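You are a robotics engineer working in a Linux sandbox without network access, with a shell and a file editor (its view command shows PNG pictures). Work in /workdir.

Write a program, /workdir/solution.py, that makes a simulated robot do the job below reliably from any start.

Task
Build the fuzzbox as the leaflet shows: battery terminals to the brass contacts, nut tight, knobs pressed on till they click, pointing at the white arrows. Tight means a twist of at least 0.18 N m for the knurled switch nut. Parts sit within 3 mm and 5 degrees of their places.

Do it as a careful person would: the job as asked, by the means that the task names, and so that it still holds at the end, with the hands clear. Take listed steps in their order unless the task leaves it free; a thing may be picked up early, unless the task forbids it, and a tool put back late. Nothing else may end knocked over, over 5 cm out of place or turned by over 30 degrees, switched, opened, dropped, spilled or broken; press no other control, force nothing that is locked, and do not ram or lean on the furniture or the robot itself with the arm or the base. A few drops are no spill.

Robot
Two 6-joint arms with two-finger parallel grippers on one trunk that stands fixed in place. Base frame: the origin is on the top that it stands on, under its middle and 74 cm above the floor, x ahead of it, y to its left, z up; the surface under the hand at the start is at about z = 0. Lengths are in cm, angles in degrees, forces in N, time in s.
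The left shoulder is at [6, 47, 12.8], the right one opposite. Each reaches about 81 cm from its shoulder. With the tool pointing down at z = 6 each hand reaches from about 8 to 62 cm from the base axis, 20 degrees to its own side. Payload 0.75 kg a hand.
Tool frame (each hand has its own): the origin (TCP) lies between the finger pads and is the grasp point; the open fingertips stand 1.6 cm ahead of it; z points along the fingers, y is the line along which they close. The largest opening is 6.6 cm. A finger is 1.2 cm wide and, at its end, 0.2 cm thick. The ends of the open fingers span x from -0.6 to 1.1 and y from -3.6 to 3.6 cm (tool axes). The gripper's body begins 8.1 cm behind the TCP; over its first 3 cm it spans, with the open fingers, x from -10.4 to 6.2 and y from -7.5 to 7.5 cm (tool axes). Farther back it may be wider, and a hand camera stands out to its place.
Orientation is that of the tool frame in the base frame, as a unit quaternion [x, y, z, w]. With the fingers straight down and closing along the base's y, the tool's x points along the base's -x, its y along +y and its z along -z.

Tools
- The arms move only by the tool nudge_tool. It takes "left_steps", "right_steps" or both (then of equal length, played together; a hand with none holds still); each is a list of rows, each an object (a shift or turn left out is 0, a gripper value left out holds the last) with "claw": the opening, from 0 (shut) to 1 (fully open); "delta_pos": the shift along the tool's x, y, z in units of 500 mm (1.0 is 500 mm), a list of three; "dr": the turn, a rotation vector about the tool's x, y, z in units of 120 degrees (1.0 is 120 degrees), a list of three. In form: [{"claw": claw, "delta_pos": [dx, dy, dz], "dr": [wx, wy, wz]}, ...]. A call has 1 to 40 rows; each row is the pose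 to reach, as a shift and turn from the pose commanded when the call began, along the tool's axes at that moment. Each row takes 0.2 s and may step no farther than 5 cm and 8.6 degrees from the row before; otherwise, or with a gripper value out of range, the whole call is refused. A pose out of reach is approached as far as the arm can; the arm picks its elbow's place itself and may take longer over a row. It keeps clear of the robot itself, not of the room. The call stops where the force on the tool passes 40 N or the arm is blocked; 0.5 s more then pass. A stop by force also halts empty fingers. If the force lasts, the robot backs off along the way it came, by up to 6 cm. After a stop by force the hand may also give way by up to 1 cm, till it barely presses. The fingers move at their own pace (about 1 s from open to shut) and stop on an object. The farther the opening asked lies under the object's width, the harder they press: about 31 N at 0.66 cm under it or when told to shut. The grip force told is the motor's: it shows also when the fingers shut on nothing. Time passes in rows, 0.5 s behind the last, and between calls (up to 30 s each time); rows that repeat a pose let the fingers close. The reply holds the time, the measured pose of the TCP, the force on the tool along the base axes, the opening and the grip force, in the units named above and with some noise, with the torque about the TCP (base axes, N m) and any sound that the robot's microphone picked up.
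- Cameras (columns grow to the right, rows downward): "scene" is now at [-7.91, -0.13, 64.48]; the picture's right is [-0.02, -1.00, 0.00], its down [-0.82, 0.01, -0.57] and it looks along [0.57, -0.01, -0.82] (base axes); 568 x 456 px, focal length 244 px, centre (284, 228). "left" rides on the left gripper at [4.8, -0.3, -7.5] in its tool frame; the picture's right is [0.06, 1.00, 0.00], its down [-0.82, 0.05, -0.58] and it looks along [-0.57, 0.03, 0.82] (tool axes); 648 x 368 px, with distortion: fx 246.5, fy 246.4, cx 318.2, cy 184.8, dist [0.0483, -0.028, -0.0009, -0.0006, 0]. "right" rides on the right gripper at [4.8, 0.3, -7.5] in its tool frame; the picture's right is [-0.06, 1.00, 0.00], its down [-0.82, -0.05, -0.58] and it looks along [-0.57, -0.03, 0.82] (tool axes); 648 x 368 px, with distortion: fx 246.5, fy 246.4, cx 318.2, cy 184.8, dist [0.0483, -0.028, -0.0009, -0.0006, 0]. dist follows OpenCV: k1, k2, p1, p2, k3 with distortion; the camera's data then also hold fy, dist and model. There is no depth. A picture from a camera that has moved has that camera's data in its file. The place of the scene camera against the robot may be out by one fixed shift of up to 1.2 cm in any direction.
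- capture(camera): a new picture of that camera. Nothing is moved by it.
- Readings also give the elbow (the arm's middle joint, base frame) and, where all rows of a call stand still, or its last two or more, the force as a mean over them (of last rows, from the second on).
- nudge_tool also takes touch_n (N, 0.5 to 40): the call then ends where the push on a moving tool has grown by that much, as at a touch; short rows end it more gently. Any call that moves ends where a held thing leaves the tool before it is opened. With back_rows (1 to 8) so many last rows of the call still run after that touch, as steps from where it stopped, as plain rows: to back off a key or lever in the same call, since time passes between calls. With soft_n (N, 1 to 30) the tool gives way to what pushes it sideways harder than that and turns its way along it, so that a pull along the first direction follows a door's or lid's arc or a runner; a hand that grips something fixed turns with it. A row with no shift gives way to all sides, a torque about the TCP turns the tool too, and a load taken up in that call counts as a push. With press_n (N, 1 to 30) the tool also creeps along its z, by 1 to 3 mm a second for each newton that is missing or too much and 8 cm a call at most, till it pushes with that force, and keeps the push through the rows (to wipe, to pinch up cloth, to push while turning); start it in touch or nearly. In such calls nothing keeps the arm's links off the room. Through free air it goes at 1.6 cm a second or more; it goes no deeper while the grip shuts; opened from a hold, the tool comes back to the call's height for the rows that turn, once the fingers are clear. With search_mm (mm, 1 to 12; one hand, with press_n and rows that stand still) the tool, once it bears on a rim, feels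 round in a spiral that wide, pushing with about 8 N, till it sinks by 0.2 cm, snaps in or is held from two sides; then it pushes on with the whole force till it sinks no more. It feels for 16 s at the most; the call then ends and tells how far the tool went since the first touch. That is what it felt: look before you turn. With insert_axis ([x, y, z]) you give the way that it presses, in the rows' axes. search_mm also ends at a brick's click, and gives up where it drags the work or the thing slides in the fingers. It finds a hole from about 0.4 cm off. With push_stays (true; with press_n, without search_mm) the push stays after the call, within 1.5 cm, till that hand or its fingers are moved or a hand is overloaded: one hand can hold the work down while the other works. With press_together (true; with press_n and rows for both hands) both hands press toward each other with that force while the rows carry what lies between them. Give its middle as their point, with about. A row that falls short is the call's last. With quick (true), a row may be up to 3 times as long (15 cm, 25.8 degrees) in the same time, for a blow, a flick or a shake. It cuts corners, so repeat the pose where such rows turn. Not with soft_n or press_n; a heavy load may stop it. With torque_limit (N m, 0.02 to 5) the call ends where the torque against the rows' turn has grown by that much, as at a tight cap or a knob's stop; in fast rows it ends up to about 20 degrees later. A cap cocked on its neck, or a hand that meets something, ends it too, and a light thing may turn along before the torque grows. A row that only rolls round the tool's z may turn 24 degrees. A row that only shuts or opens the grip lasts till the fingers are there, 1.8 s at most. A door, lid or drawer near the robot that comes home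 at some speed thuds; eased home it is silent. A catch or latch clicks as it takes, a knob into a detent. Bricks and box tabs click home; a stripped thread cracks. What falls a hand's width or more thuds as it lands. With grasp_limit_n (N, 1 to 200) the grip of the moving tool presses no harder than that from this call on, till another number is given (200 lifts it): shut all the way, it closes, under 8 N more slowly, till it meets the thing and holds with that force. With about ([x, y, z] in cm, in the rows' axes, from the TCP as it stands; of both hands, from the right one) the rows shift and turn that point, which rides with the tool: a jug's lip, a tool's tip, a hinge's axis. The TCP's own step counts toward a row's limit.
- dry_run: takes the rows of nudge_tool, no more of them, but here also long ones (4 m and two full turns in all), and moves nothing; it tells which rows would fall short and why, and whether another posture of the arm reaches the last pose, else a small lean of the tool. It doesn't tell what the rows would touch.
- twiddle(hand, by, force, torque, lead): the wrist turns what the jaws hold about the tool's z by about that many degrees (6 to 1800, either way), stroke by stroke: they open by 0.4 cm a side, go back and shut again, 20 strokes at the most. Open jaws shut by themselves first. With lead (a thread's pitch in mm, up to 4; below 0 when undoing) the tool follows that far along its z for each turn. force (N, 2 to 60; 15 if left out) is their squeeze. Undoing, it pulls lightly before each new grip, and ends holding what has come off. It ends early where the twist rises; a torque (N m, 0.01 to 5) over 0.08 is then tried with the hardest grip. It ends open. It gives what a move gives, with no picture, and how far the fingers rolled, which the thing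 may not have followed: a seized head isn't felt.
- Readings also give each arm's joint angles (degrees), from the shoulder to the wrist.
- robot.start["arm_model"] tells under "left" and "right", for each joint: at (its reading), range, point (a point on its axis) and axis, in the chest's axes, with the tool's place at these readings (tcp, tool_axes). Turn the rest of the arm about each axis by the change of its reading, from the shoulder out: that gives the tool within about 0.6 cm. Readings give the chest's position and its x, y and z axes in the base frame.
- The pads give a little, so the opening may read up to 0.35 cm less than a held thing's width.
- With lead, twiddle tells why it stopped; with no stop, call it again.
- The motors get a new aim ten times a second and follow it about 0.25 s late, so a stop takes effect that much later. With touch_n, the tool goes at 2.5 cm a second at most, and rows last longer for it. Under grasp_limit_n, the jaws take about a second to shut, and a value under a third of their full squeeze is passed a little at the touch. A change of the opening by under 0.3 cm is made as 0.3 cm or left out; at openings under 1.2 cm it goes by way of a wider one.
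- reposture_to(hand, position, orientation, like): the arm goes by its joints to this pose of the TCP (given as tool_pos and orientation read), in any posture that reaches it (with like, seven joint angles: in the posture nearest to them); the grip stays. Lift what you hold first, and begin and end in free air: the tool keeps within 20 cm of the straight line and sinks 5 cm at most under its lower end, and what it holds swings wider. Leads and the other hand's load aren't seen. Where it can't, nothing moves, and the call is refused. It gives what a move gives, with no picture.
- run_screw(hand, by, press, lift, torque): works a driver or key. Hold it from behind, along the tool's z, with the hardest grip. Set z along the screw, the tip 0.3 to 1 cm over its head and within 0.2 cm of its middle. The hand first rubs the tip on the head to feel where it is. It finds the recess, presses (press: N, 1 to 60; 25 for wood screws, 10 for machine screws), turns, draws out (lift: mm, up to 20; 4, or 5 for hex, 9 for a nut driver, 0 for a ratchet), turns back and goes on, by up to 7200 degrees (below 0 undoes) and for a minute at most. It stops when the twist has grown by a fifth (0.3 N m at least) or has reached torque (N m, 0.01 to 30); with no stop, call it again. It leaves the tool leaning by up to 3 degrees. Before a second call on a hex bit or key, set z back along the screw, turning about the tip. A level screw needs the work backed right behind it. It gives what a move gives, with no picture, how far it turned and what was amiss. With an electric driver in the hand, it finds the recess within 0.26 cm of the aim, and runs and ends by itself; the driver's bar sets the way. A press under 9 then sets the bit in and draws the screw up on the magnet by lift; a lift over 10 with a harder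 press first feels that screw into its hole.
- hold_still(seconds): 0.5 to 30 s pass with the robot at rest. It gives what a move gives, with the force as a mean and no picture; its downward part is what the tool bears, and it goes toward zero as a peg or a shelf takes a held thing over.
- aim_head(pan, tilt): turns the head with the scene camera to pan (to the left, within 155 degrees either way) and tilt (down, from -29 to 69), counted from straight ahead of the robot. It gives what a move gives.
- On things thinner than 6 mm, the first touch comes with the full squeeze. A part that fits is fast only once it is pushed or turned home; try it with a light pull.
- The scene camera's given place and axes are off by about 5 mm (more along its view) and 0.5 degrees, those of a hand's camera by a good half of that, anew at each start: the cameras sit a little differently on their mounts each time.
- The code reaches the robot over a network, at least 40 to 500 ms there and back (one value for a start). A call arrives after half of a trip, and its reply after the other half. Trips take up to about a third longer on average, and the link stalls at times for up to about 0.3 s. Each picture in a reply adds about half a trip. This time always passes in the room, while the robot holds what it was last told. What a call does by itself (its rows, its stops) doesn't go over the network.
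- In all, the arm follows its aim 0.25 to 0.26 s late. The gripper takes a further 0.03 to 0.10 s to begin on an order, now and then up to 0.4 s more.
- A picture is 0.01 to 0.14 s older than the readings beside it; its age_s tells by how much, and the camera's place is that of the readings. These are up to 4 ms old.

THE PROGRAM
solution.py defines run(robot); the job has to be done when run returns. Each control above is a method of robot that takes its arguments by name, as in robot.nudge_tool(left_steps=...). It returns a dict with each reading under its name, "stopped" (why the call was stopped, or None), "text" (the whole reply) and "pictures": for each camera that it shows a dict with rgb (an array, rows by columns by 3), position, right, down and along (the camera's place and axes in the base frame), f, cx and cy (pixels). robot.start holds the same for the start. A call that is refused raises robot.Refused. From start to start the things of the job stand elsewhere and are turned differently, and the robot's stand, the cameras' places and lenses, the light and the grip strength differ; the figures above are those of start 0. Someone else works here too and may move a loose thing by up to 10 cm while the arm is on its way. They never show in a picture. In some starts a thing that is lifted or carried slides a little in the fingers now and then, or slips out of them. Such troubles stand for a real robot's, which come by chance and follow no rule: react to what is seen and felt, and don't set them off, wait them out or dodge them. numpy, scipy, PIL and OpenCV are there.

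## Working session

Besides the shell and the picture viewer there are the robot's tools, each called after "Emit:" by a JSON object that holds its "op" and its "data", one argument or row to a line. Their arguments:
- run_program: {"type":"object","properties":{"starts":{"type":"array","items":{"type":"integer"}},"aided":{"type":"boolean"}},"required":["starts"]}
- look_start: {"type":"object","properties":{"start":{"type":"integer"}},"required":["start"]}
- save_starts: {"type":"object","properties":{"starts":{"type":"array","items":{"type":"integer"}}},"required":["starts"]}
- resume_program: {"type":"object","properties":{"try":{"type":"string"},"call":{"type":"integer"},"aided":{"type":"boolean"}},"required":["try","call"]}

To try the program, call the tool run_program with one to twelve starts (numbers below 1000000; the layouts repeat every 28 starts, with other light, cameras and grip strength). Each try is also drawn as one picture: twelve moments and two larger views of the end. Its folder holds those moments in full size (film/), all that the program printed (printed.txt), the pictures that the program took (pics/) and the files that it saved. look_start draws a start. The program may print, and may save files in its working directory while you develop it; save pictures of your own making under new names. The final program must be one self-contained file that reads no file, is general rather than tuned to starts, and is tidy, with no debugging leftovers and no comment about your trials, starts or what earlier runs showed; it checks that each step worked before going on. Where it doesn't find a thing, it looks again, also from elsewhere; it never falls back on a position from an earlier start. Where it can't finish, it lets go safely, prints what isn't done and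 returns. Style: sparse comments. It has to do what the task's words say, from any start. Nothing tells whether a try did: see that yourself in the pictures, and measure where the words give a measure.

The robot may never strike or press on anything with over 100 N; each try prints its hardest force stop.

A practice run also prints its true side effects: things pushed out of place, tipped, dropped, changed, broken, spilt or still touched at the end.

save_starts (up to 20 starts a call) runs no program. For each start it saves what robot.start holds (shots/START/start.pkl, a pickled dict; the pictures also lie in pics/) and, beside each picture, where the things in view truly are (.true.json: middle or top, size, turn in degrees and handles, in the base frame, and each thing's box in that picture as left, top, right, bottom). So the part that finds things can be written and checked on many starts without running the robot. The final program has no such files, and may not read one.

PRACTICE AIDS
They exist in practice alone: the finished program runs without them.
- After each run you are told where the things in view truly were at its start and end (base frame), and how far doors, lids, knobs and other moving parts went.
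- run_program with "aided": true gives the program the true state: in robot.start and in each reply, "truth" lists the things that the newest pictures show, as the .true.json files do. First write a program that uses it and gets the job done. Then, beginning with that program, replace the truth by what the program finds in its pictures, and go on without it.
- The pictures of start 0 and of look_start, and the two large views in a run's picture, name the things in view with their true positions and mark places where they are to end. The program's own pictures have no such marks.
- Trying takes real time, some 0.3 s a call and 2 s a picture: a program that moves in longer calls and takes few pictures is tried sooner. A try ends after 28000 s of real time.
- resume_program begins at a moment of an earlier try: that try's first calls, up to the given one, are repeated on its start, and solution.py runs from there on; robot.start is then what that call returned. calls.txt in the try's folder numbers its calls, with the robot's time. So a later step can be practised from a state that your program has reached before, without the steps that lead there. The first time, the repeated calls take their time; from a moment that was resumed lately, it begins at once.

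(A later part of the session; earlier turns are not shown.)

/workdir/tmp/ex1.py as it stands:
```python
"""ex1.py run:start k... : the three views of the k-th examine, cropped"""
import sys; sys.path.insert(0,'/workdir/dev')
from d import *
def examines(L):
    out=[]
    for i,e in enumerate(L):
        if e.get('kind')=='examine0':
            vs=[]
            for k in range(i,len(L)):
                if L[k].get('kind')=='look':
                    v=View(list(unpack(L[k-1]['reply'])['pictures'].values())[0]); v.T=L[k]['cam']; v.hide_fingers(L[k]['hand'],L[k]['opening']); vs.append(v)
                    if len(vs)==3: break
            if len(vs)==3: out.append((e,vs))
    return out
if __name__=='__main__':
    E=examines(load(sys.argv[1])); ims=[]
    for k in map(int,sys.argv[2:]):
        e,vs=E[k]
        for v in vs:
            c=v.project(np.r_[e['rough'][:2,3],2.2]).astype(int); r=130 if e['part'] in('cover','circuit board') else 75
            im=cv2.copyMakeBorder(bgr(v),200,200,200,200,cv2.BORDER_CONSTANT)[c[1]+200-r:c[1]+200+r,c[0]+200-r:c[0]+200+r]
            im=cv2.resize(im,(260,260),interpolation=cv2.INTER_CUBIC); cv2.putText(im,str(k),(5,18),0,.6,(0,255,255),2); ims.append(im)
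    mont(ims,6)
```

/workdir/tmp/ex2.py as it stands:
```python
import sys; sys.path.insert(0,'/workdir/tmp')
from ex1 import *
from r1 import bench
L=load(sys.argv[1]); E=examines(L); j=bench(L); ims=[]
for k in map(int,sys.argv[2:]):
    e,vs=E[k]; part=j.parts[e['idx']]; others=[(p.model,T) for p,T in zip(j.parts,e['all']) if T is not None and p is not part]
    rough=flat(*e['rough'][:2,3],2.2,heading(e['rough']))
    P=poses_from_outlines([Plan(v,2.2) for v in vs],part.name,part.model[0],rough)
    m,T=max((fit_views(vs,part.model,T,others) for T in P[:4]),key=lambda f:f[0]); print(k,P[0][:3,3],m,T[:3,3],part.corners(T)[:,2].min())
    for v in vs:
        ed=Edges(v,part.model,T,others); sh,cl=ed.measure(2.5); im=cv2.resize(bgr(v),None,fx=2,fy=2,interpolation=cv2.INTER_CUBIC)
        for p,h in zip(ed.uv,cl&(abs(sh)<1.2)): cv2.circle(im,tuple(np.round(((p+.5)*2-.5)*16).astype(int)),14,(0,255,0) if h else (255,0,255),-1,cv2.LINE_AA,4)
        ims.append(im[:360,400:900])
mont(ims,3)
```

View /workdir/tmp/a.png

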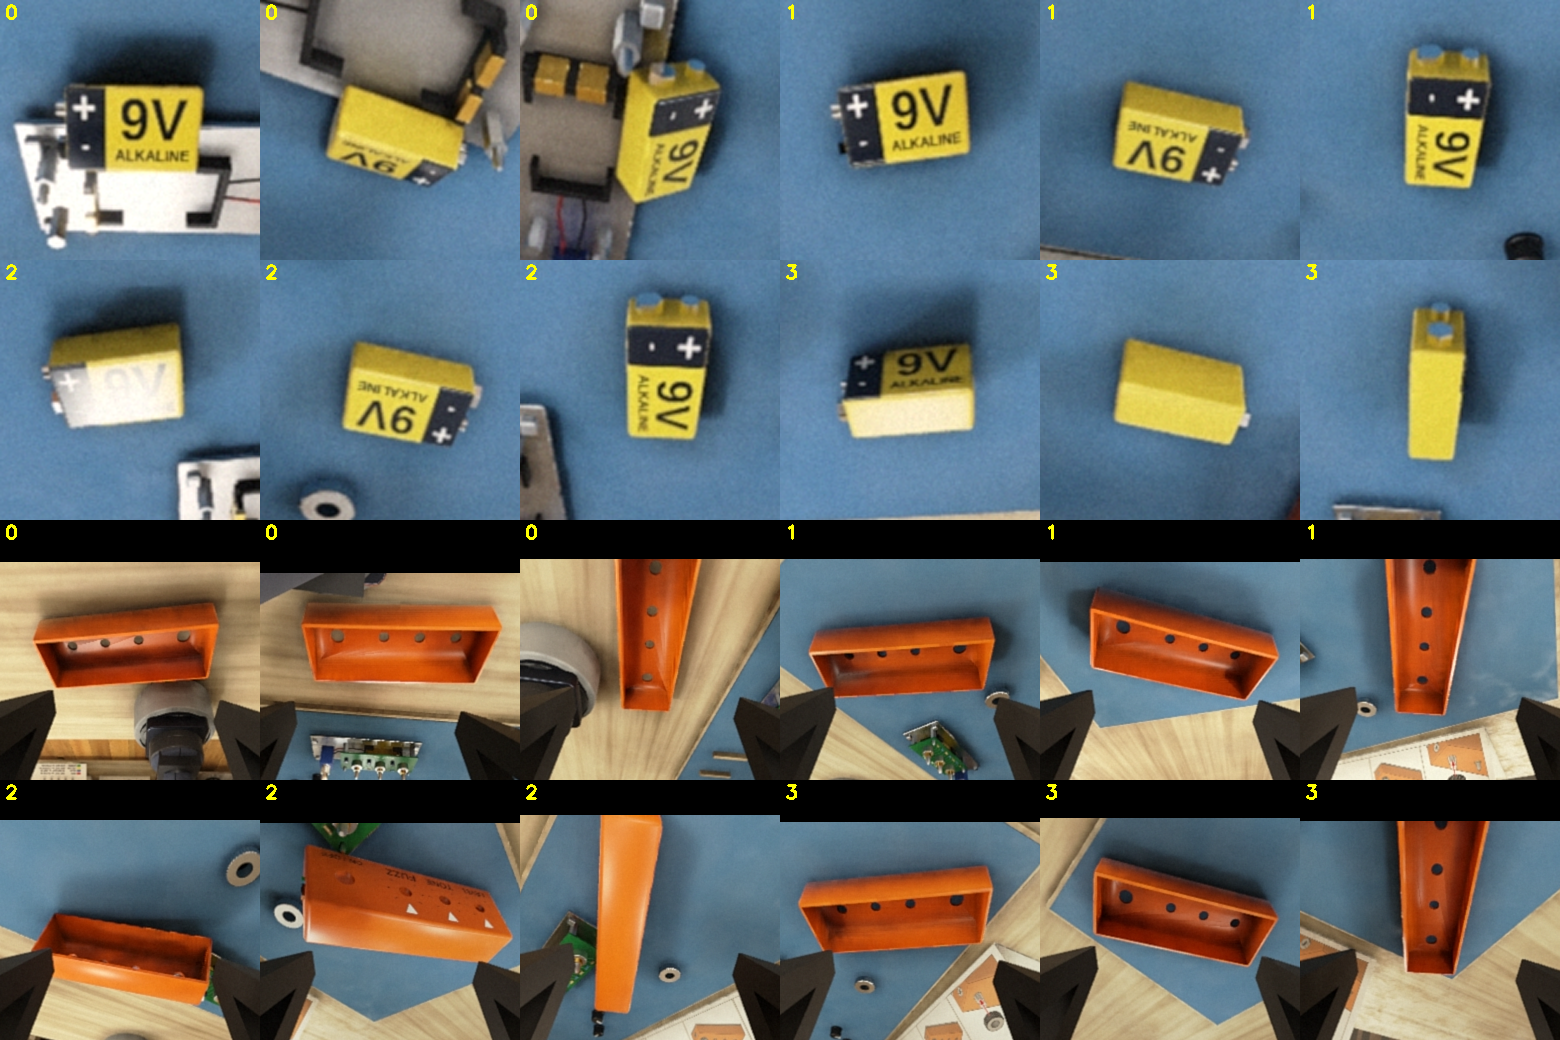

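```bash
cd /workdir && sed -i 's/j=bench(L)/parts=kit(Belief())/; s/j\.parts/parts/g; /from r1/d' tmp/ex2.py && python3 tmp/ex2.py 39:5 1 2 3
```

```text
1 [32.58 23.32  3.68] 196.60000000000002 [32.77 23.4   4.04] 0.2652401707954022
2 [29.19 18.09  5.36] 313.0 [29.19 18.13  5.54] 1.042110315095699
3 [37.77 25.39  3.57] 267.0 [38.05 25.25  3.9 ] 0.08718441630355578
```

View /workdir/tmp/a.png

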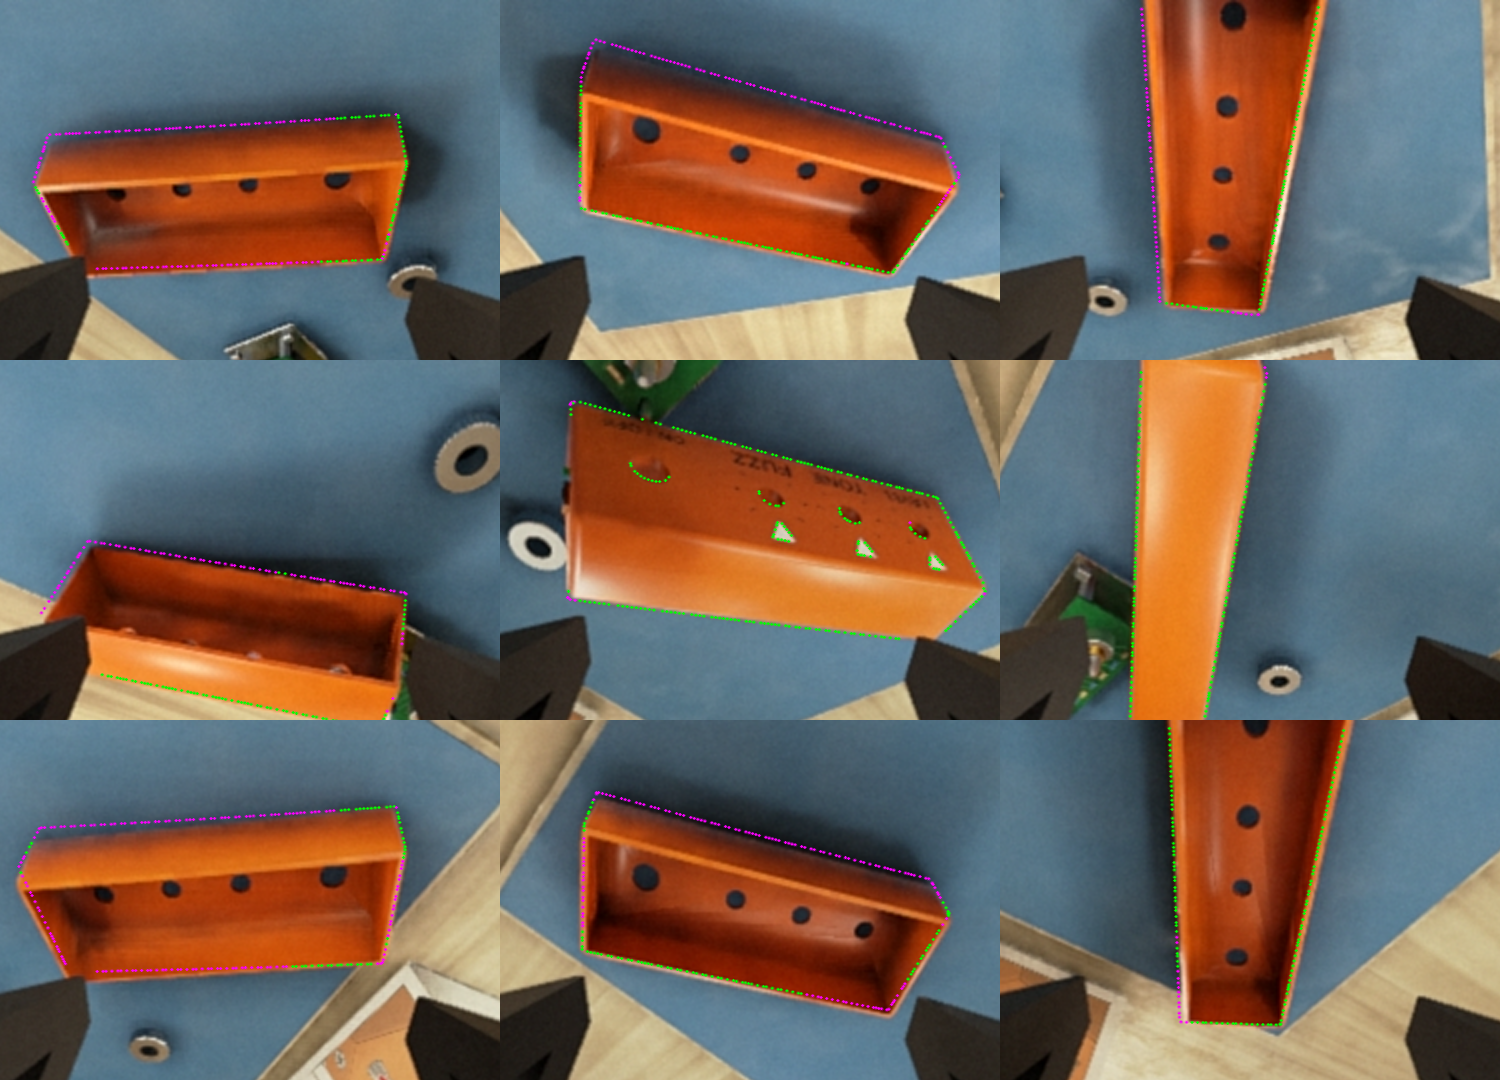

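```bash
cd /workdir && wc -l src/*.py && cat src/1_geom.py src/2_models.py
```

```text
  106 src/1_geom.py
  211 src/2_models.py
  190 src/3_vision.py
  118 src/3b_plan.py
  126 src/4_belief.py
  250 src/5_arm.py
  328 src/6_job.py
  528 src/7_steps.py
 1857 total
"""Builds the fuzzbox: battery, circuit board, cover, switch nut and three knobs.

Lengths are in cm and angles in degrees. Parts are found by colour, then measured by fitting the
edges of small solid models to the hand cameras' pictures. One Kalman filter holds the parts' poses
and the errors of the arms and cameras, so that every picture also calibrates the robot.
"""
from functools import partial
from itertools import product

import cv2
import numpy as np
from scipy.optimize import least_squares
from scipy.spatial.transform import Rotation

RAD = np.pi / 180


class Trouble(Exception):
    pass


# ---------------------------------------------------------------- poses

def rot(v):
    return Rotation.from_rotvec(v, degrees=True).as_matrix()


def rotvec(R):
    return Rotation.from_matrix(R).as_rotvec(degrees=True)


def pose(p=(0, 0, 0), R=np.eye(3)):
    T = np.eye(4)
    T[:3, 3], T[:3, :3] = p, R
    return T


def flat(x=0, y=0, z=0, yaw=0):
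    return pose((x, y, z), rot([0, 0, yaw]))


def hand_down(p, yaw, pitch=0):
    """Tool pose with the fingers down; at yaw 0 the camera is on the robot's side."""
    return pose(p, rot([0, 0, yaw]) @ rot([0, 180 - pitch, 0]))


def raised(T, height):
    return pose((0, 0, height)) @ T


def backed(T, distance):
    """A tool pose drawn back as steeply upward as what lies between its open fingers allows."""
    return pose(distance * unit([0, 0, 1] - T[2, 1] * T[:3, 1])) @ T


def inv(T):
    return pose(-T[:3, :3].T @ T[:3, 3], T[:3, :3].T)


def apply(T, points):
    return np.asarray(points, float) @ T[:3, :3].T + T[:3, 3]


def bump(T, step):
    return T @ pose(step[:3], rot(step[3:]))


def gap(A, B):
    """The step, in the axes of A, that bumps A to B."""
    D = inv(A) @ B
    return np.r_[D[:3, 3], rotvec(D[:3, :3])]


def adjoint(T):
    """Turns a small step of T's parent frame into the step that T makes in its own axes."""
    R, p = T[:3, :3], T[:3, 3]
    A = np.zeros((6, 6))
    A[:3, :3] = A[3:, 3:] = R.T
    A[:3, 3:] = R.T @ np.cross(p, np.eye(3)) * RAD
    return A


def heading(T):
    return np.arctan2(T[1, 0], T[0, 0]) / RAD


def tilt(T):
    return np.arccos(np.clip(T[2, 2], -1, 1)) / RAD


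def wrap(angle):
    return (angle + 180) % 360 - 180


def norm(v):
    return np.linalg.norm(v, axis=-1)


def unit(v):
    return v / np.maximum(norm(v), 1e-9)[..., None]


def spread(*sigmas):
    return np.diag(np.square(sigmas, dtype=float))


# ---------------------------------------------------------------- solid models

def tone(rgb):
    """Log brightness and two log colour ratios: a colour cast only shifts them."""
    r, g, b = np.moveaxis(np.log(np.asarray(rgb, np.float32) + 12), -1, 0)
    return np.stack([(r + g + b) / 3, r - b, g - (r + b) / 2], -1)


# typical colour, spread of brightness, spread of hue
PAINTS = {
    "any": ((128, 128, 128), 9, 9),
    "mat": ((72, 105, 138), .3, .08),
    "wood": ((190, 160, 120), .35, .1),
    "plate": ((150, 138, 132), .6, .08),
    "black": ((33, 31, 32), .35, .2),
    "blue": ((30, 42, 110), .4, .15),
    "brass": ((160, 115, 40), .6, .15),
    "steel": ((130, 125, 122), 1.2, .2),
    "tin": ((140, 125, 112), .5, .1),
    "mirror": ((128, 128, 128), 9, 9),
    "green": ((25, 78, 35), .35, .15),
    "orange": ((235, 115, 40), .3, .15),
    "yellow": ((225, 200, 55), .35, .15),
    "white": ((235, 230, 225), .2, .08),
    "finger": ((40, 36, 35), .35, 2),
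    "light": ((140, 140, 140), .4, 2),
}
PAINT = {name: i for i, name in enumerate(PAINTS)}
TONE = tone([colour for colour, _, _ in PAINTS.values()])
TONE_VAR = np.square([(light, hue, .7 * hue) for _, light, hue in PAINTS.values()])


def line_points(ends):
    points, tangents = [], []
    for a, b in ends:
        n = int(norm(b - a) / .16 + .513) + 1
        points.append(a + (b - a) * ((np.arange(n) + .5) / n)[:, None])
        tangents.append(np.tile(unit(b - a), (n, 1)))
    return np.vstack(points), np.vstack(tangents)


class Solid:
    """A convex body between two level polygons, both given anticlockwise; edges: how far they count in a fit."""

    def __init__(self, paint, low, high, edges=True):
        self.paint, self.edges = PAINT[paint], edges
        self.low, self.high = low, high = np.array(low, float), np.array(high, float)
        self.z = low[0, 2], high[0, 2]
        self.thin = self.z[1] - self.z[0] < .05
        sides = unit(np.cross(np.roll(low, -1, 0) - low, high - low))
        self.normals = np.vstack([sides, [0, 0, 1], [0, 0, -1]])
        self.offsets = np.r_[(sides * low).sum(1), self.z[1], -self.z[0]]
        self.points, self.tangents = self.rims()

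    def rims(self):
        ends = list(zip(self.high, np.roll(self.high, -1, 0)))
        if not self.thin:
            ends += [*zip(self.low, np.roll(self.low, -1, 0)), *zip(self.low, self.high)]
        return line_points(ends)

    def outline(self, eye):
        return self.points, self.tangents


class Cone(Solid):
    def __init__(self, paint, x, y, r0, r1, z0, z1, edges=True):
        self.axis, self.radii = np.array([x, y], float), (r0, r1)
        angles = np.linspace(0, 2 * np.pi, 24 if r0 > .6 else 14, endpoint=False)
        grow = 2 / (1 + np.cos(angles[1] / 2))
        super().__init__(paint, self.ring(grow * r0, z0, angles), self.ring(grow * r1, z1, angles), edges)

    def ring(self, r, z, angles):
        return np.c_[self.axis + r * np.c_[np.cos(angles), np.sin(angles)], np.full(len(angles), z)]

    def rims(self):
        points, tangents = [], []
        for r, z in list(zip(self.radii, self.z))[int(self.thin):]:
            angles = np.linspace(0, 2 * np.pi, int(r * 41.3) + 6, endpoint=False)
            points.append(self.ring(r, z, angles))
            tangents.append(np.c_[-np.sin(angles), np.cos(angles), 0 * angles])
        return np.vstack(points), np.vstack(tangents)

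    def outline(self, eye):
        if self.thin:
            return self.points, self.tangents
        (r0, r1), (z0, z1), away = self.radii, self.z, eye[:2] - self.axis
        cosine = (r0 + (r1 - r0) * (eye[2] - z0) / (z1 - z0)) / max(norm(away), 1e-6)
        angles = np.arctan2(away[1], away[0]) + np.array([1, -1]) * np.arccos(np.clip(cosine, -1, 1))
        points, tangents = line_points(zip(self.ring(r0, z0, angles), self.ring(r1, z1, angles)))
        return np.vstack([self.points, points]), np.vstack([self.tangents, tangents])


class Hole(Cone):
    """A hole in a level face, of which only the near rim shows sharply."""

    def __init__(self, x, radius, z):
        super().__init__("mirror", x, 0, radius, radius, z, z + .005)

    def outline(self, eye):
        near = (self.points[:, :2] - self.axis) @ (eye[:2] - self.axis) > 0
        return self.points[near], self.tangents[near]


def oblong(x0, x1, y0, y1, z):
    (x0, x1), (y0, y1) = sorted((x0, x1)), sorted((y0, y1))
    return [(x0, y0, z), (x1, y0, z), (x1, y1, z), (x0, y1, z)]


def box(paint, x0, x1, y0, y1, z0, z1, edges=True):
    return Solid(paint, oblong(x0, x1, y0, y1, z0), oblong(x0, x1, y0, y1, z1), edges)


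def decal(paint, corners, z):
    return Solid(paint, [(x, y, z) for x, y in corners], [(x, y, z + .005) for x, y in corners])


# Each part has its origin under its middle. On the base, +x is the switch's end and +y the arrows' side.
PLATE_TOP, POST_TOP, PIN_TOP, BUTTON_TOP, COVER_HEIGHT = .3, 2.12, 3.12, 5.63, 3.4
SHAFTS, SWITCH = (-5.6, -2.2, 1.2), 5.6
BOARD_X, BATTERY_X, TRAY = -1.9, -2.5, .62
THREAD, PITCH = .58, .1


def base_model():
    model = [box("mat", -8, 8, -2.9, 2.9, 0, PLATE_TOP - .02, edges=False),
             box("plate", -8, 8, -2.9, 2.9, PLATE_TOP - .02, PLATE_TOP),
             box("blue", SWITCH - .87, SWITCH + .87, -.87, .87, PLATE_TOP, 3.375),
             Cone("steel", SWITCH, 0, .6, .6, 3.375, 4.65),
             Cone("steel", SWITCH, 0, .4, .4, 4.65, 5.15),
             Cone("steel", SWITCH, 0, .5, .5, 5.15, BUTTON_TOP - .12),
             Cone("steel", SWITCH, 0, .5, .35, BUTTON_TOP - .12, BUTTON_TOP),
             box("black", .03, .3, -1.67, 1.67, PLATE_TOP, 1.11),
             box("black", -5.28, -5, -1.41, 1.41, PLATE_TOP, 1.59)]
    for side in (1, -1):
        model += [box("black", -1.06, .3, side * 1.41, side * 1.67, PLATE_TOP, 1.11),
                  box("black", -5.28, -3.91, side * 1.41, side * 1.67, PLATE_TOP, 1.11),
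                  box("brass", -5.45, -5.01, side * .17, side * 1.1, .69, 2)]
        for end in (1, -1):
            model += [Cone("any", BOARD_X + end * 4.9, side * 1.6, .42, .42, PLATE_TOP, POST_TOP, edges=False),
                      box("any", end * 7.1, end * 7.7, side * 2, side * 2.6, PLATE_TOP, .8, edges=False)]
        model.append(Cone("any", BOARD_X + side * 4.9, 1.6, .22, .15, POST_TOP, PIN_TOP, edges=False))
    return model


def battery_model():
    return [box("yellow", -2.05, 2.4, -1.3, 1.3, 0, 1.67),
            Solid("yellow", oblong(-2.05, 2.4, -1.3, 1.3, 1.67), oblong(-1.97, 2.32, -1.22, 1.22, 1.75)),
            box("black", -1.97, -.68, -1.24, 1.24, 1.75, 1.755),
            box("any", -2.4, -2.05, -1, 1, .45, 1.3, edges=False),
            box("any", -.5, 2.05, -1.05, 1.05, 1.75, 1.755, edges=False)]


def board_model():
    model = [box("green", -5.5, 5.5, -2.2, 2.2, 0, .16)]
    for x in np.subtract(SHAFTS, BOARD_X):
        model += [Cone("any", x, 0, .8, .8, .16, 1.14, edges=False),
                  Cone("tin", x, 0, .8, .8, 1.14, 1.17),
                  Cone("brass", x, 0, .4, .4, 1.17, 1.67),
                  Cone("steel", x, 0, .29, .29, 1.67, 2.55),
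                  Cone("steel", x, 0, .29, .15, 2.55, 2.9)]
    return model + [Cone("any", x, -.85, .3, .3, .16, 1, edges=False) for x in (-2, 1.45, 4.7)]


def cover_model():
    top, shoulder = COVER_HEIGHT, COVER_HEIGHT - .21
    model = [box("orange", -7.97, 7.97, -2.87, 2.87, 0, shoulder, edges=.12),
             Solid("orange", oblong(-7.97, 7.97, -2.87, 2.87, shoulder), oblong(-7.76, 7.76, -2.66, 2.66, top), edges=.12),
             Hole(SWITCH, .64, top)]
    for x in SHAFTS:
        model += [Hole(x, .49, top), decal("white", [(x, 1.205), (x + .475, 2.262), (x - .475, 2.262)], top)]
    return model


def nut_model():
    return [Cone("any", 0, 0, 1.32, 1.32, 0, 1.19, edges=False),
            Cone("mirror", 0, 0, 1.33, 1.33, 1.19, 1.2),
            Cone("any", 0, 0, .645, .645, 1.2, 1.205)]


def knob_model():
    return [Cone("black", 0, 0, 1, .89, 0, 1.7), box("white", -.115, .115, 0, .92, 1.7, 1.71)]


def finger_section(side, opening, z):
    """Corners of a finger's cross section at height z of the tool frame."""
    x0, x1, y0, y1 = np.array([-.127, .866, -.025, .1]) + (1.7 - z) * np.array([-.362, .224, .102, .39])
    return oblong(x0, x1, side * (opening / 2 + y0), side * (opening / 2 + y1), z)


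def fingers_model(opening):
    model = [box("light", -90, 90, -90, 90, 30, 31, edges=False)]
    for side in (1, -1):
        model += [Solid("finger", finger_section(side, opening, -1.4), finger_section(side, opening, 1.7)),
                  box("any", -3, 4, side * (opening / 2 - .2), side * (opening / 2 + 3), -5, -1.3, edges=False)]
    return model


def cast(scene, eye, rays):
    """Distance to, and paint of, the first solid along each ray."""
    nearest, paint = np.full(len(rays), np.inf), np.zeros(len(rays), int)
    for model, T in scene:
        origin, directions = apply(inv(T), eye), (rays @ T[:3, :3]).T
        for solid in model:
            slope = solid.normals @ directions
            t = (solid.offsets - solid.normals @ origin)[:, None] / np.where(abs(slope) < 1e-9, 1e-9, slope)
            enter, leave = np.where(slope < 0, t, -np.inf).max(0), np.where(slope < 0, np.inf, t).min(0)
            hit = (enter < leave) & (enter > 0) & (enter < nearest)
            nearest[hit], paint[hit] = enter[hit], solid.paint
    return nearest, paint
```

```bash
cd /workdir && cat src/3_vision.py src/3b_plan.py
```

```text
# ---------------------------------------------------------------- pictures

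def sample(image, uv):
    grid = uv.astype(np.float32).reshape(len(uv), -1, 2)
    values = cv2.remap(image, grid[..., 0], grid[..., 1], cv2.INTER_LINEAR, borderMode=cv2.BORDER_REPLICATE)
    return values.reshape(*uv.shape[:-1], -1)


def fill_hull(mask, uv):
    cv2.fillConvexPoly(mask, cv2.convexHull(np.round(uv).astype(np.int32)), 1)


def camera_pose(picture):
    axes = np.array([picture["right"], picture["down"], picture["along"]]).T
    return pose(picture["position"], Rotation.from_matrix(axes).as_matrix())


class View:
    def __init__(self, picture):
        self.image = picture["rgb"].astype(np.float32)
        self.tone = tone(cv2.GaussianBlur(self.image, (0, 0), .7))
        self.focal = np.array([picture["f"], picture.get("fy", picture["f"])])
        self.centre = np.array([picture["cx"], picture["cy"]])
        self.distortion = np.array(picture.get("dist", np.zeros(5)), float)
        self.T = camera_pose(picture)
        self.free = np.ones(self.image.shape[:2], bool)

    def pixels(self, points):
        u, v = np.moveaxis(points[..., :2] / np.maximum(points[..., 2:], .3), -1, 0)
        k1, k2, p1, p2, k3 = self.distortion
        r2 = np.minimum(u * u + v * v, 3)
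        radial = 1 + r2 * (k1 + r2 * (k2 + r2 * k3))
        return self.centre + self.focal * np.stack([u * radial + 2 * p1 * u * v + p2 * (r2 + 2 * u * u),
                                                    v * radial + 2 * p2 * u * v + p1 * (r2 + 2 * v * v)], -1)

    def project(self, points):
        return self.pixels(apply(inv(self.T), points))

    def rays(self, uv):
        K = np.array([[self.focal[0], 0, self.centre[0]], [0, self.focal[1], self.centre[1]], [0, 0, 1]])
        xy = cv2.undistortPoints(np.array(uv, float).reshape(-1, 1, 2), K, self.distortion).reshape(-1, 2)
        return np.c_[xy, np.ones(len(xy))] @ self.T[:3, :3].T

    def on_level(self, uv, z):
        rays = self.rays(uv)
        return self.T[:3, 3] + rays * (z - self.T[2, 3]) / np.minimum(rays[:, 2:], -1e-3)

    def shows(self, uv):
        size = np.array(self.free.shape[::-1])
        i = np.clip(np.round(uv).astype(int), 0, size - 1)
        return ((uv > 3) & (uv < size - 4)).all(-1) & self.free[i[..., 1], i[..., 0]]

    def hide_fingers(self, hand, opening):
        mask = np.zeros(self.free.shape, np.uint8)
        for side in (1, -1):
            wedge = finger_section(side, opening, 1.7) + finger_section(side, opening, -4.6)
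            root = [(x, side * y, z) for x, z in ((1.8, -2.4), (-2.4, -4.6)) for y in (opening / 2 + .7, 12)]
            for corners in (wedge, root):
                fill_hull(mask, self.project(apply(hand, corners)))
        self.free = cv2.dilate(mask, np.ones((9, 9), np.uint8)) == 0


class Edges:
    """The edge points of a model that a view should show, with the colour step across each."""

    def __init__(self, view, model, T, others, spacing=2.5):
        eye, to_camera = view.T[:3, 3], inv(view.T) @ T
        solids = [solid for solid in model if solid.edges]
        outlines = [solid.outline(apply(inv(T), eye)) for solid in solids]
        points, tangents = (np.vstack(column) for column in zip(*outlines))
        own, trust = np.repeat([(solid.paint, solid.edges) for solid in solids], [len(p) for p, _ in outlines], 0).T
        seen = apply(to_camera, points)
        uv = view.pixels(seen)
        along = view.pixels(seen + .01 * tangents @ to_camera[:3, :3].T) - uv
        index = np.flatnonzero((seen[:, 2] > 2) & view.shows(uv) & (norm(along) * seen[:, 2] > .002 * view.focal[0]))

        world = apply(T, points[index])
        depth, rays = norm(world - eye), unit(world - eye)
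        across = unit(np.cross(rays, tangents[index] @ T[:3, :3].T))
        probes = rays + np.array([-2.4, -.6, .6, 2.4])[:, None, None] / view.focal[0] * across
        hit, paint = (a.reshape(4, -1) for a in cast([(model, T), *others], eye, probes.reshape(-1, 3)))
        paint[np.isinf(hit)] = PAINT["mat"]
        a, b, nearest = paint[1], paint[2], hit[1:3].min(0)
        step = TONE[b] - TONE[a]
        weights = step / (TONE_VAR[a] + TONE_VAR[b])
        contrast = (weights * step).sum(1)
        shiny = (a == PAINT["mirror"]) != (b == PAINT["mirror"])
        keep = np.flatnonzero((paint[0] == a) & (paint[3] == b) & ((contrast > 1.4) | shiny) & (abs(nearest - depth) < .3)
                              & ((a == own[index]) | (b == own[index])))
        cells = np.round(uv[index[keep]] / spacing).astype(int) @ [1, 1000] + (a[keep] * 30 + b[keep]) * 10 ** 6
        keep = keep[np.unique(cells, return_index=True)[1]]

        self.view, self.index = view, index[keep]
        self.points, self.uv, self.trust = points[self.index], uv[self.index], trust[self.index]
        self.weights, self.shiny = weights[keep] / np.maximum(contrast[keep, None], 1), shiny[keep]
        normals = unit(along[self.index] @ [[0, 1], [-1, 0]])
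        outward = ((view.project(world[keep] + .01 * across[keep]) - self.uv) * normals).sum(1)
        self.normals = normals * np.sign(outward)[:, None]

    def rise(self, steps):
        """How much of the expected colour step there is; at a mirror's rim any step counts."""
        return np.where(self.shiny[:, None], 1.2 * norm(steps), (steps * self.weights[:, None]).sum(2))

    def profiles(self, image, uv, reach):
        offsets = np.arange(-reach, reach + .25, .5)
        line = uv[:, None] + offsets[:, None] * self.normals[:, None]
        sideways = (self.normals @ [[0, 1], [-1, 0]])[:, None]
        return offsets, sum(sample(image, line + k * sideways) for k in (-1, 0, 1)) / 3

    def measure(self, reach):
        """How far along its normal each edge lies in the picture, and whether it is there at all."""
        offsets, tones = self.profiles(self.view.tone, self.uv, reach + 1.5)
        rise, offsets = self.rise(tones[:, 6:] - tones[:, :-6]), offsets[3:-3]
        peaks = np.zeros_like(rise)
        peaks[:, 1:-1] = rise[:, 1:-1] * (rise[:, 1:-1] >= rise[:, :-2]) * (rise[:, 1:-1] > rise[:, 2:])
        best = np.argmax(np.minimum(peaks, .9) * np.exp(-.5 * (offsets / reach) ** 2), 1)
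        shift = offsets[best]
        for _ in range(2):
            _, colours = self.profiles(self.view.image, self.uv + shift[:, None] * self.normals, 2.25)
            before = colours[:, :2].mean(1)
            jump = colours[:, -2:].mean(1) - before
            past = ((colours.mean(1) - before) * jump).sum(1) / np.maximum((jump * jump).sum(1), 1)
            shift = shift + np.clip(5 * (.5 - past), -1, 1)
        clear = (peaks[np.arange(len(best)), best] > .2) & (norm(jump) > 10)
        return shift, clear & self.view.shows(self.uv + shift[:, None] * self.normals)

    def linearise(self, T):
        to_camera = inv(self.view.T) @ T
        seen = apply(to_camera, self.points)
        uv = self.view.pixels(seen)
        slope = np.stack([((self.view.pixels(seen + .01 * axis) - uv) * self.normals).sum(1) / .01
                          for axis in to_camera[:3, :3].T], 1)
        return ((uv - self.uv) * self.normals).sum(1), np.c_[slope, np.cross(self.points, slope) * RAD]


class Fit:
    """The pose of a model that best fits a view's edges and a prior pose with covariance."""

    def __init__(self, view, model, prior, covariance, others=(), turns=None):
        self.T, self.info = prior, np.zeros((6, 6))
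        self.count = self.share = self.merit = self.surprise = 0
        stiffness = np.linalg.inv(covariance)
        edges = Edges(view, model, prior, others, spacing=5)
        if len(edges.uv) < 6:
            return
        slope = edges.linearise(prior)[1]
        doubt = np.sqrt(np.percentile(((slope @ covariance) * slope).sum(1), 80))
        if turns is None:
            step = min(10, 5 / RAD / (np.ptp(edges.uv, axis=0).max() / 2))
            count = int(2.5 * np.sqrt(covariance[5, 5]) / step + .5)
            turns = step * np.arange(-count, count + 1)
        if doubt > 1.5 or len(turns) > 1:
            self.search(view, model, others, stiffness, np.clip(3 * doubt, 8, 90), turns)
        for reach in (6, 4, 2.5, 2.5):
            edges = Edges(view, model, self.T, others)
            if len(edges.uv) < 8:
                return
            shift, clear = edges.measure(reach)
            for scale in np.maximum(1.3 * reach / np.array([1, 2, 3, 3]), 1.7):
                now, slope = edges.linearise(self.T)
                miss = shift - now
                weight = edges.trust * clear * np.maximum(1 - (miss / scale) ** 2, 0) ** 2
                weight *= 4 / max(1, weight.sum() / 40)
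                info = slope.T @ (slope * weight[:, None])
                pull = slope.T @ (weight * miss) - stiffness @ gap(prior, self.T)
                self.T = bump(self.T, np.linalg.solve(info + stiffness, pull))
        self.edges, self.found, self.info = edges, clear & (abs(miss) < 1.2), info
        self.count, self.share, self.merit = self.found.sum(), self.found.mean(), (self.found - .4).sum()
        step = gap(prior, self.T)
        self.surprise = np.sqrt(step @ stiffness @ step)

    def search(self, view, model, others, stiffness, reach, turns):
        steps = 2. * np.arange(-(reach // 2), reach // 2 + 1)
        shifts = np.stack(np.meshgrid(steps, steps), -1).reshape(-1, 2)
        soft, prior, best = cv2.GaussianBlur(view.tone, (0, 0), 1), self.T, -1
        for turn in turns:
            T = prior @ flat(yaw=turn)
            edges = Edges(view, model, T, others, spacing=5)
            if len(edges.uv) < 6:
                continue
            uv, across = edges.uv[:, None] + shifts, 2 * edges.normals[:, None]
            rise = edges.rise(sample(soft, uv + across) - sample(soft, uv - across))
            score = (np.clip(rise, -.1, .6) * view.shows(uv)).mean(0) * (1 - .15 * (norm(shifts) / reach) ** 2)
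            if score.max() > best:
                best, slope = score.max(), edges.linearise(T)[1]
                weighted = slope.T * 4 / len(slope)
                pull = weighted @ edges.normals @ shifts[score.argmax()]
                self.T = bump(T, np.linalg.solve(weighted @ slope + stiffness, pull))


class Plan:
    """A view laid out as seen from above, in which things are told apart by colour and size."""

    CELL, CORNER, SHAPE = .2, np.array([2., -46.]), (300, 480)

    def __init__(self, view, level):
        cells = np.moveaxis(np.indices(self.SHAPE), 0, -1)
        points = np.dstack([self.CORNER + self.CELL * cells, np.full(self.SHAPE, level)])
        seen = apply(inv(view.T), points)
        uv = view.pixels(seen)
        self.eye, self.level = view.T[:3, 3], level
        self.shown = view.shows(uv) & (seen[..., 2] > .5 * norm(seen))
        tones = tone(cv2.GaussianBlur(sample(view.image, uv), (0, 0), .6))
        bluish = self.shown & (tones[..., 1] < -.2) & (tones[..., 2] < .2) & (tones[..., 0] > 3.8)
        if bluish.sum() > 500:
            tones += TONE[PAINT["mat"]] - np.median(tones[bluish], 0)
        self.light, self.warm, self.green = np.moveaxis(tones, -1, 0)
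        matted = self.shown & (abs(self.warm - TONE[PAINT["mat"], 1]) < .24) & (abs(self.green - .05) < .14)
        self.mat = np.zeros(self.SHAPE, np.uint8)
        pieces = [piece for piece in self.pieces(matted, 5) if len(piece) > 1000]
        if pieces:
            fill_hull(self.mat, np.vstack(pieces)[:, ::-1])
        around = cv2.medianBlur(np.clip(40 * self.light, 0, 255).astype(np.uint8), 41) / 40
        self.light = self.light - around
        self.dark = (self.light < -.4) & (self.warm > -.45)
        self.odd = (cv2.erode(self.mat, np.ones((5, 5), np.uint8)) > 0) & (~matted | self.dark)

    @staticmethod
    def pieces(mask, least_width=2, join=1):
        mask = cv2.morphologyEx(mask.astype(np.uint8), cv2.MORPH_CLOSE, np.ones((join, join), np.uint8))
        count, labels = cv2.connectedComponents(cv2.morphologyEx(mask, cv2.MORPH_OPEN, np.ones((least_width,) * 2)))
        return [np.argwhere(labels == i) for i in range(1, count)]

    def patches(self, name):
        coloured = {"cover": (self.warm > .9) & (self.green < .27),
                    "battery": (self.warm > .4) & (self.green > .28),
                    "circuit board": (self.warm < .3) & (self.green > .35)}
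        if name in coloured:
            return self.pieces(coloured[name] & self.shown, 3, 7)
        taken = np.zeros(self.SHAPE, np.uint8)
        for other in coloured:
            for cells in self.patches(other):
                if len(cells) > 100:
                    fill_hull(taken, cells[:, ::-1])
        mask = self.odd | self.dark & (name == "knob")
        return self.pieces(mask & self.shown & (cv2.dilate(taken, np.ones((7, 7), np.uint8)) == 0), 4, 5)

    def spots(self, name, far_edge=np.inf, leeway=1.3):
        """Middle and long direction of each patch that may be the named thing, likeliest first."""
        area, spots = {"base": 100, "cover": 110, "circuit board": 45, "battery": 10, "nut": 8, "knob": 4}[name], []
        for cells in self.patches(name):
            xy = self.CORNER + self.CELL * cells
            middle, (width, length), angle = cv2.minAreaRect(xy.astype(np.float32))
            misfit = abs(np.log(len(cells) * self.CELL ** 2 / area))
            if name in ("nut", "knob"):
                at = tuple(cells.T)
                misfit += max(0, abs(np.log((length + .2) / (width + .2))) - .4) + .6 * (1 - self.mat[at].mean())
                misfit += 2 * (np.median(self.warm[at]) > .3)
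                misfit += .8 * ((np.percentile(self.light[at], 20) < -.27) != (name == "knob"))
            if misfit < leeway and middle[0] < far_edge:
                spots.append((misfit, np.array(middle), angle + 90 * (length > width)))
        return [spot[1:] for spot in sorted(spots, key=lambda spot: spot[0])]

    def far_edge(self):
        return self.CORNER[0] + self.CELL * np.flatnonzero(self.mat.sum(1) > 50).max(initial=0)

    def free_spots(self, near, radius):
        """Places on the mat with about this much room round them."""
        room = self.CELL * cv2.distanceTransform(self.mat * ~self.odd, cv2.DIST_L2, 3)[::15, ::15]
        xy = self.CORNER + 15 * self.CELL * np.argwhere(room > 2)
        return xy[np.argsort(norm(xy - near) / 10 - np.minimum(room[room > 2], radius))]

    def extents(self, name, near, radius):
        """Directions in which a thing's outline is seen, and how far it reaches along them."""
        patches = [cells for cells in self.patches(name) if norm(self.CORNER + self.CELL * cells.mean(0) - near) < radius]
        if not patches:
            return np.zeros((0, 2)), np.zeros(0)
        cells, angles = np.vstack(patches), np.arange(0, 360, 15) * RAD
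        directions = np.c_[np.cos(angles), np.sin(angles)]
        tips = cells[(cells @ directions.T).argmax(0)]
        seen = cv2.erode(self.shown.astype(np.uint8), np.ones((7, 7), np.uint8))[tuple(tips.T)] > 0
        return directions[seen], ((self.CORNER + self.CELL * tips) * directions).sum(1)[seen]

    def shadow(self, points):
        return (self.eye + (points - self.eye) * (self.eye[2] - self.level) / (self.eye[2] - points[:, 2:]))[:, :2]


def poses_from_outlines(plans, name, body, rough):
    """Poses near a rough one at which a body casts the outlines in the plans, with each of its look-alike turns."""
    corners = np.vstack([body.low, body.high])
    middle = corners.mean(0)
    extents = [plan.extents(name, rough[:2, 3], norm(corners - middle).max() + 1.5) for plan in plans]
    if sum(len(reach) for _, reach in extents) < 20:
        return []

    def misses(step, start):
        points = apply(bump(start, step), corners - middle)
        beyond = np.concatenate([(plan.shadow(points) @ directions.T).max(0) - reach
                                 for plan, (directions, reach) in zip(plans, extents)])
        return np.r_[np.where(beyond > 0, .3 * np.tanh(beyond / .3), beyond), step / 300]

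    starts = [rough @ flat(yaw=yaw) @ pose(R=rot([roll, 0, 0])) for yaw in (0, 60, 120) for roll in (10, 55, 100, 145)]
    found = [least_squares(misses, np.zeros(6), args=(T,), loss="soft_l1", f_scale=.2, x_scale=[1] * 3 + [20] * 3) for T in starts]
    poses = []
    for best, start in sorted(zip(found, starts), key=lambda pair: pair[0].cost):
        T = bump(start, best.x)
        if all(norm(gap(other, T)[3:]) > 10 for other in poses):
            poses += [T @ pose(R=rot(turn)) for turn in np.vstack([np.zeros(3), 180 * np.eye(3)])]
    return [T @ pose(-middle) for T in poses[:12]]


def fit_views(views, model, T, others):
    """Fits one pose to the edges in several views; gives its merit too."""
    covariance, between_views = spread(.3, .3, .4, 6, 4, 4), spread(.06, .06, .06, .6, .6, .6)
    for view in views + views:
        fit = Fit(view, model, T, covariance, others, [0])
        T, covariance = fit.T, np.linalg.inv(np.linalg.inv(covariance) + fit.info) + between_views
    return sum(Fit(view, model, T, between_views, others, [0]).merit for view in views), T
```

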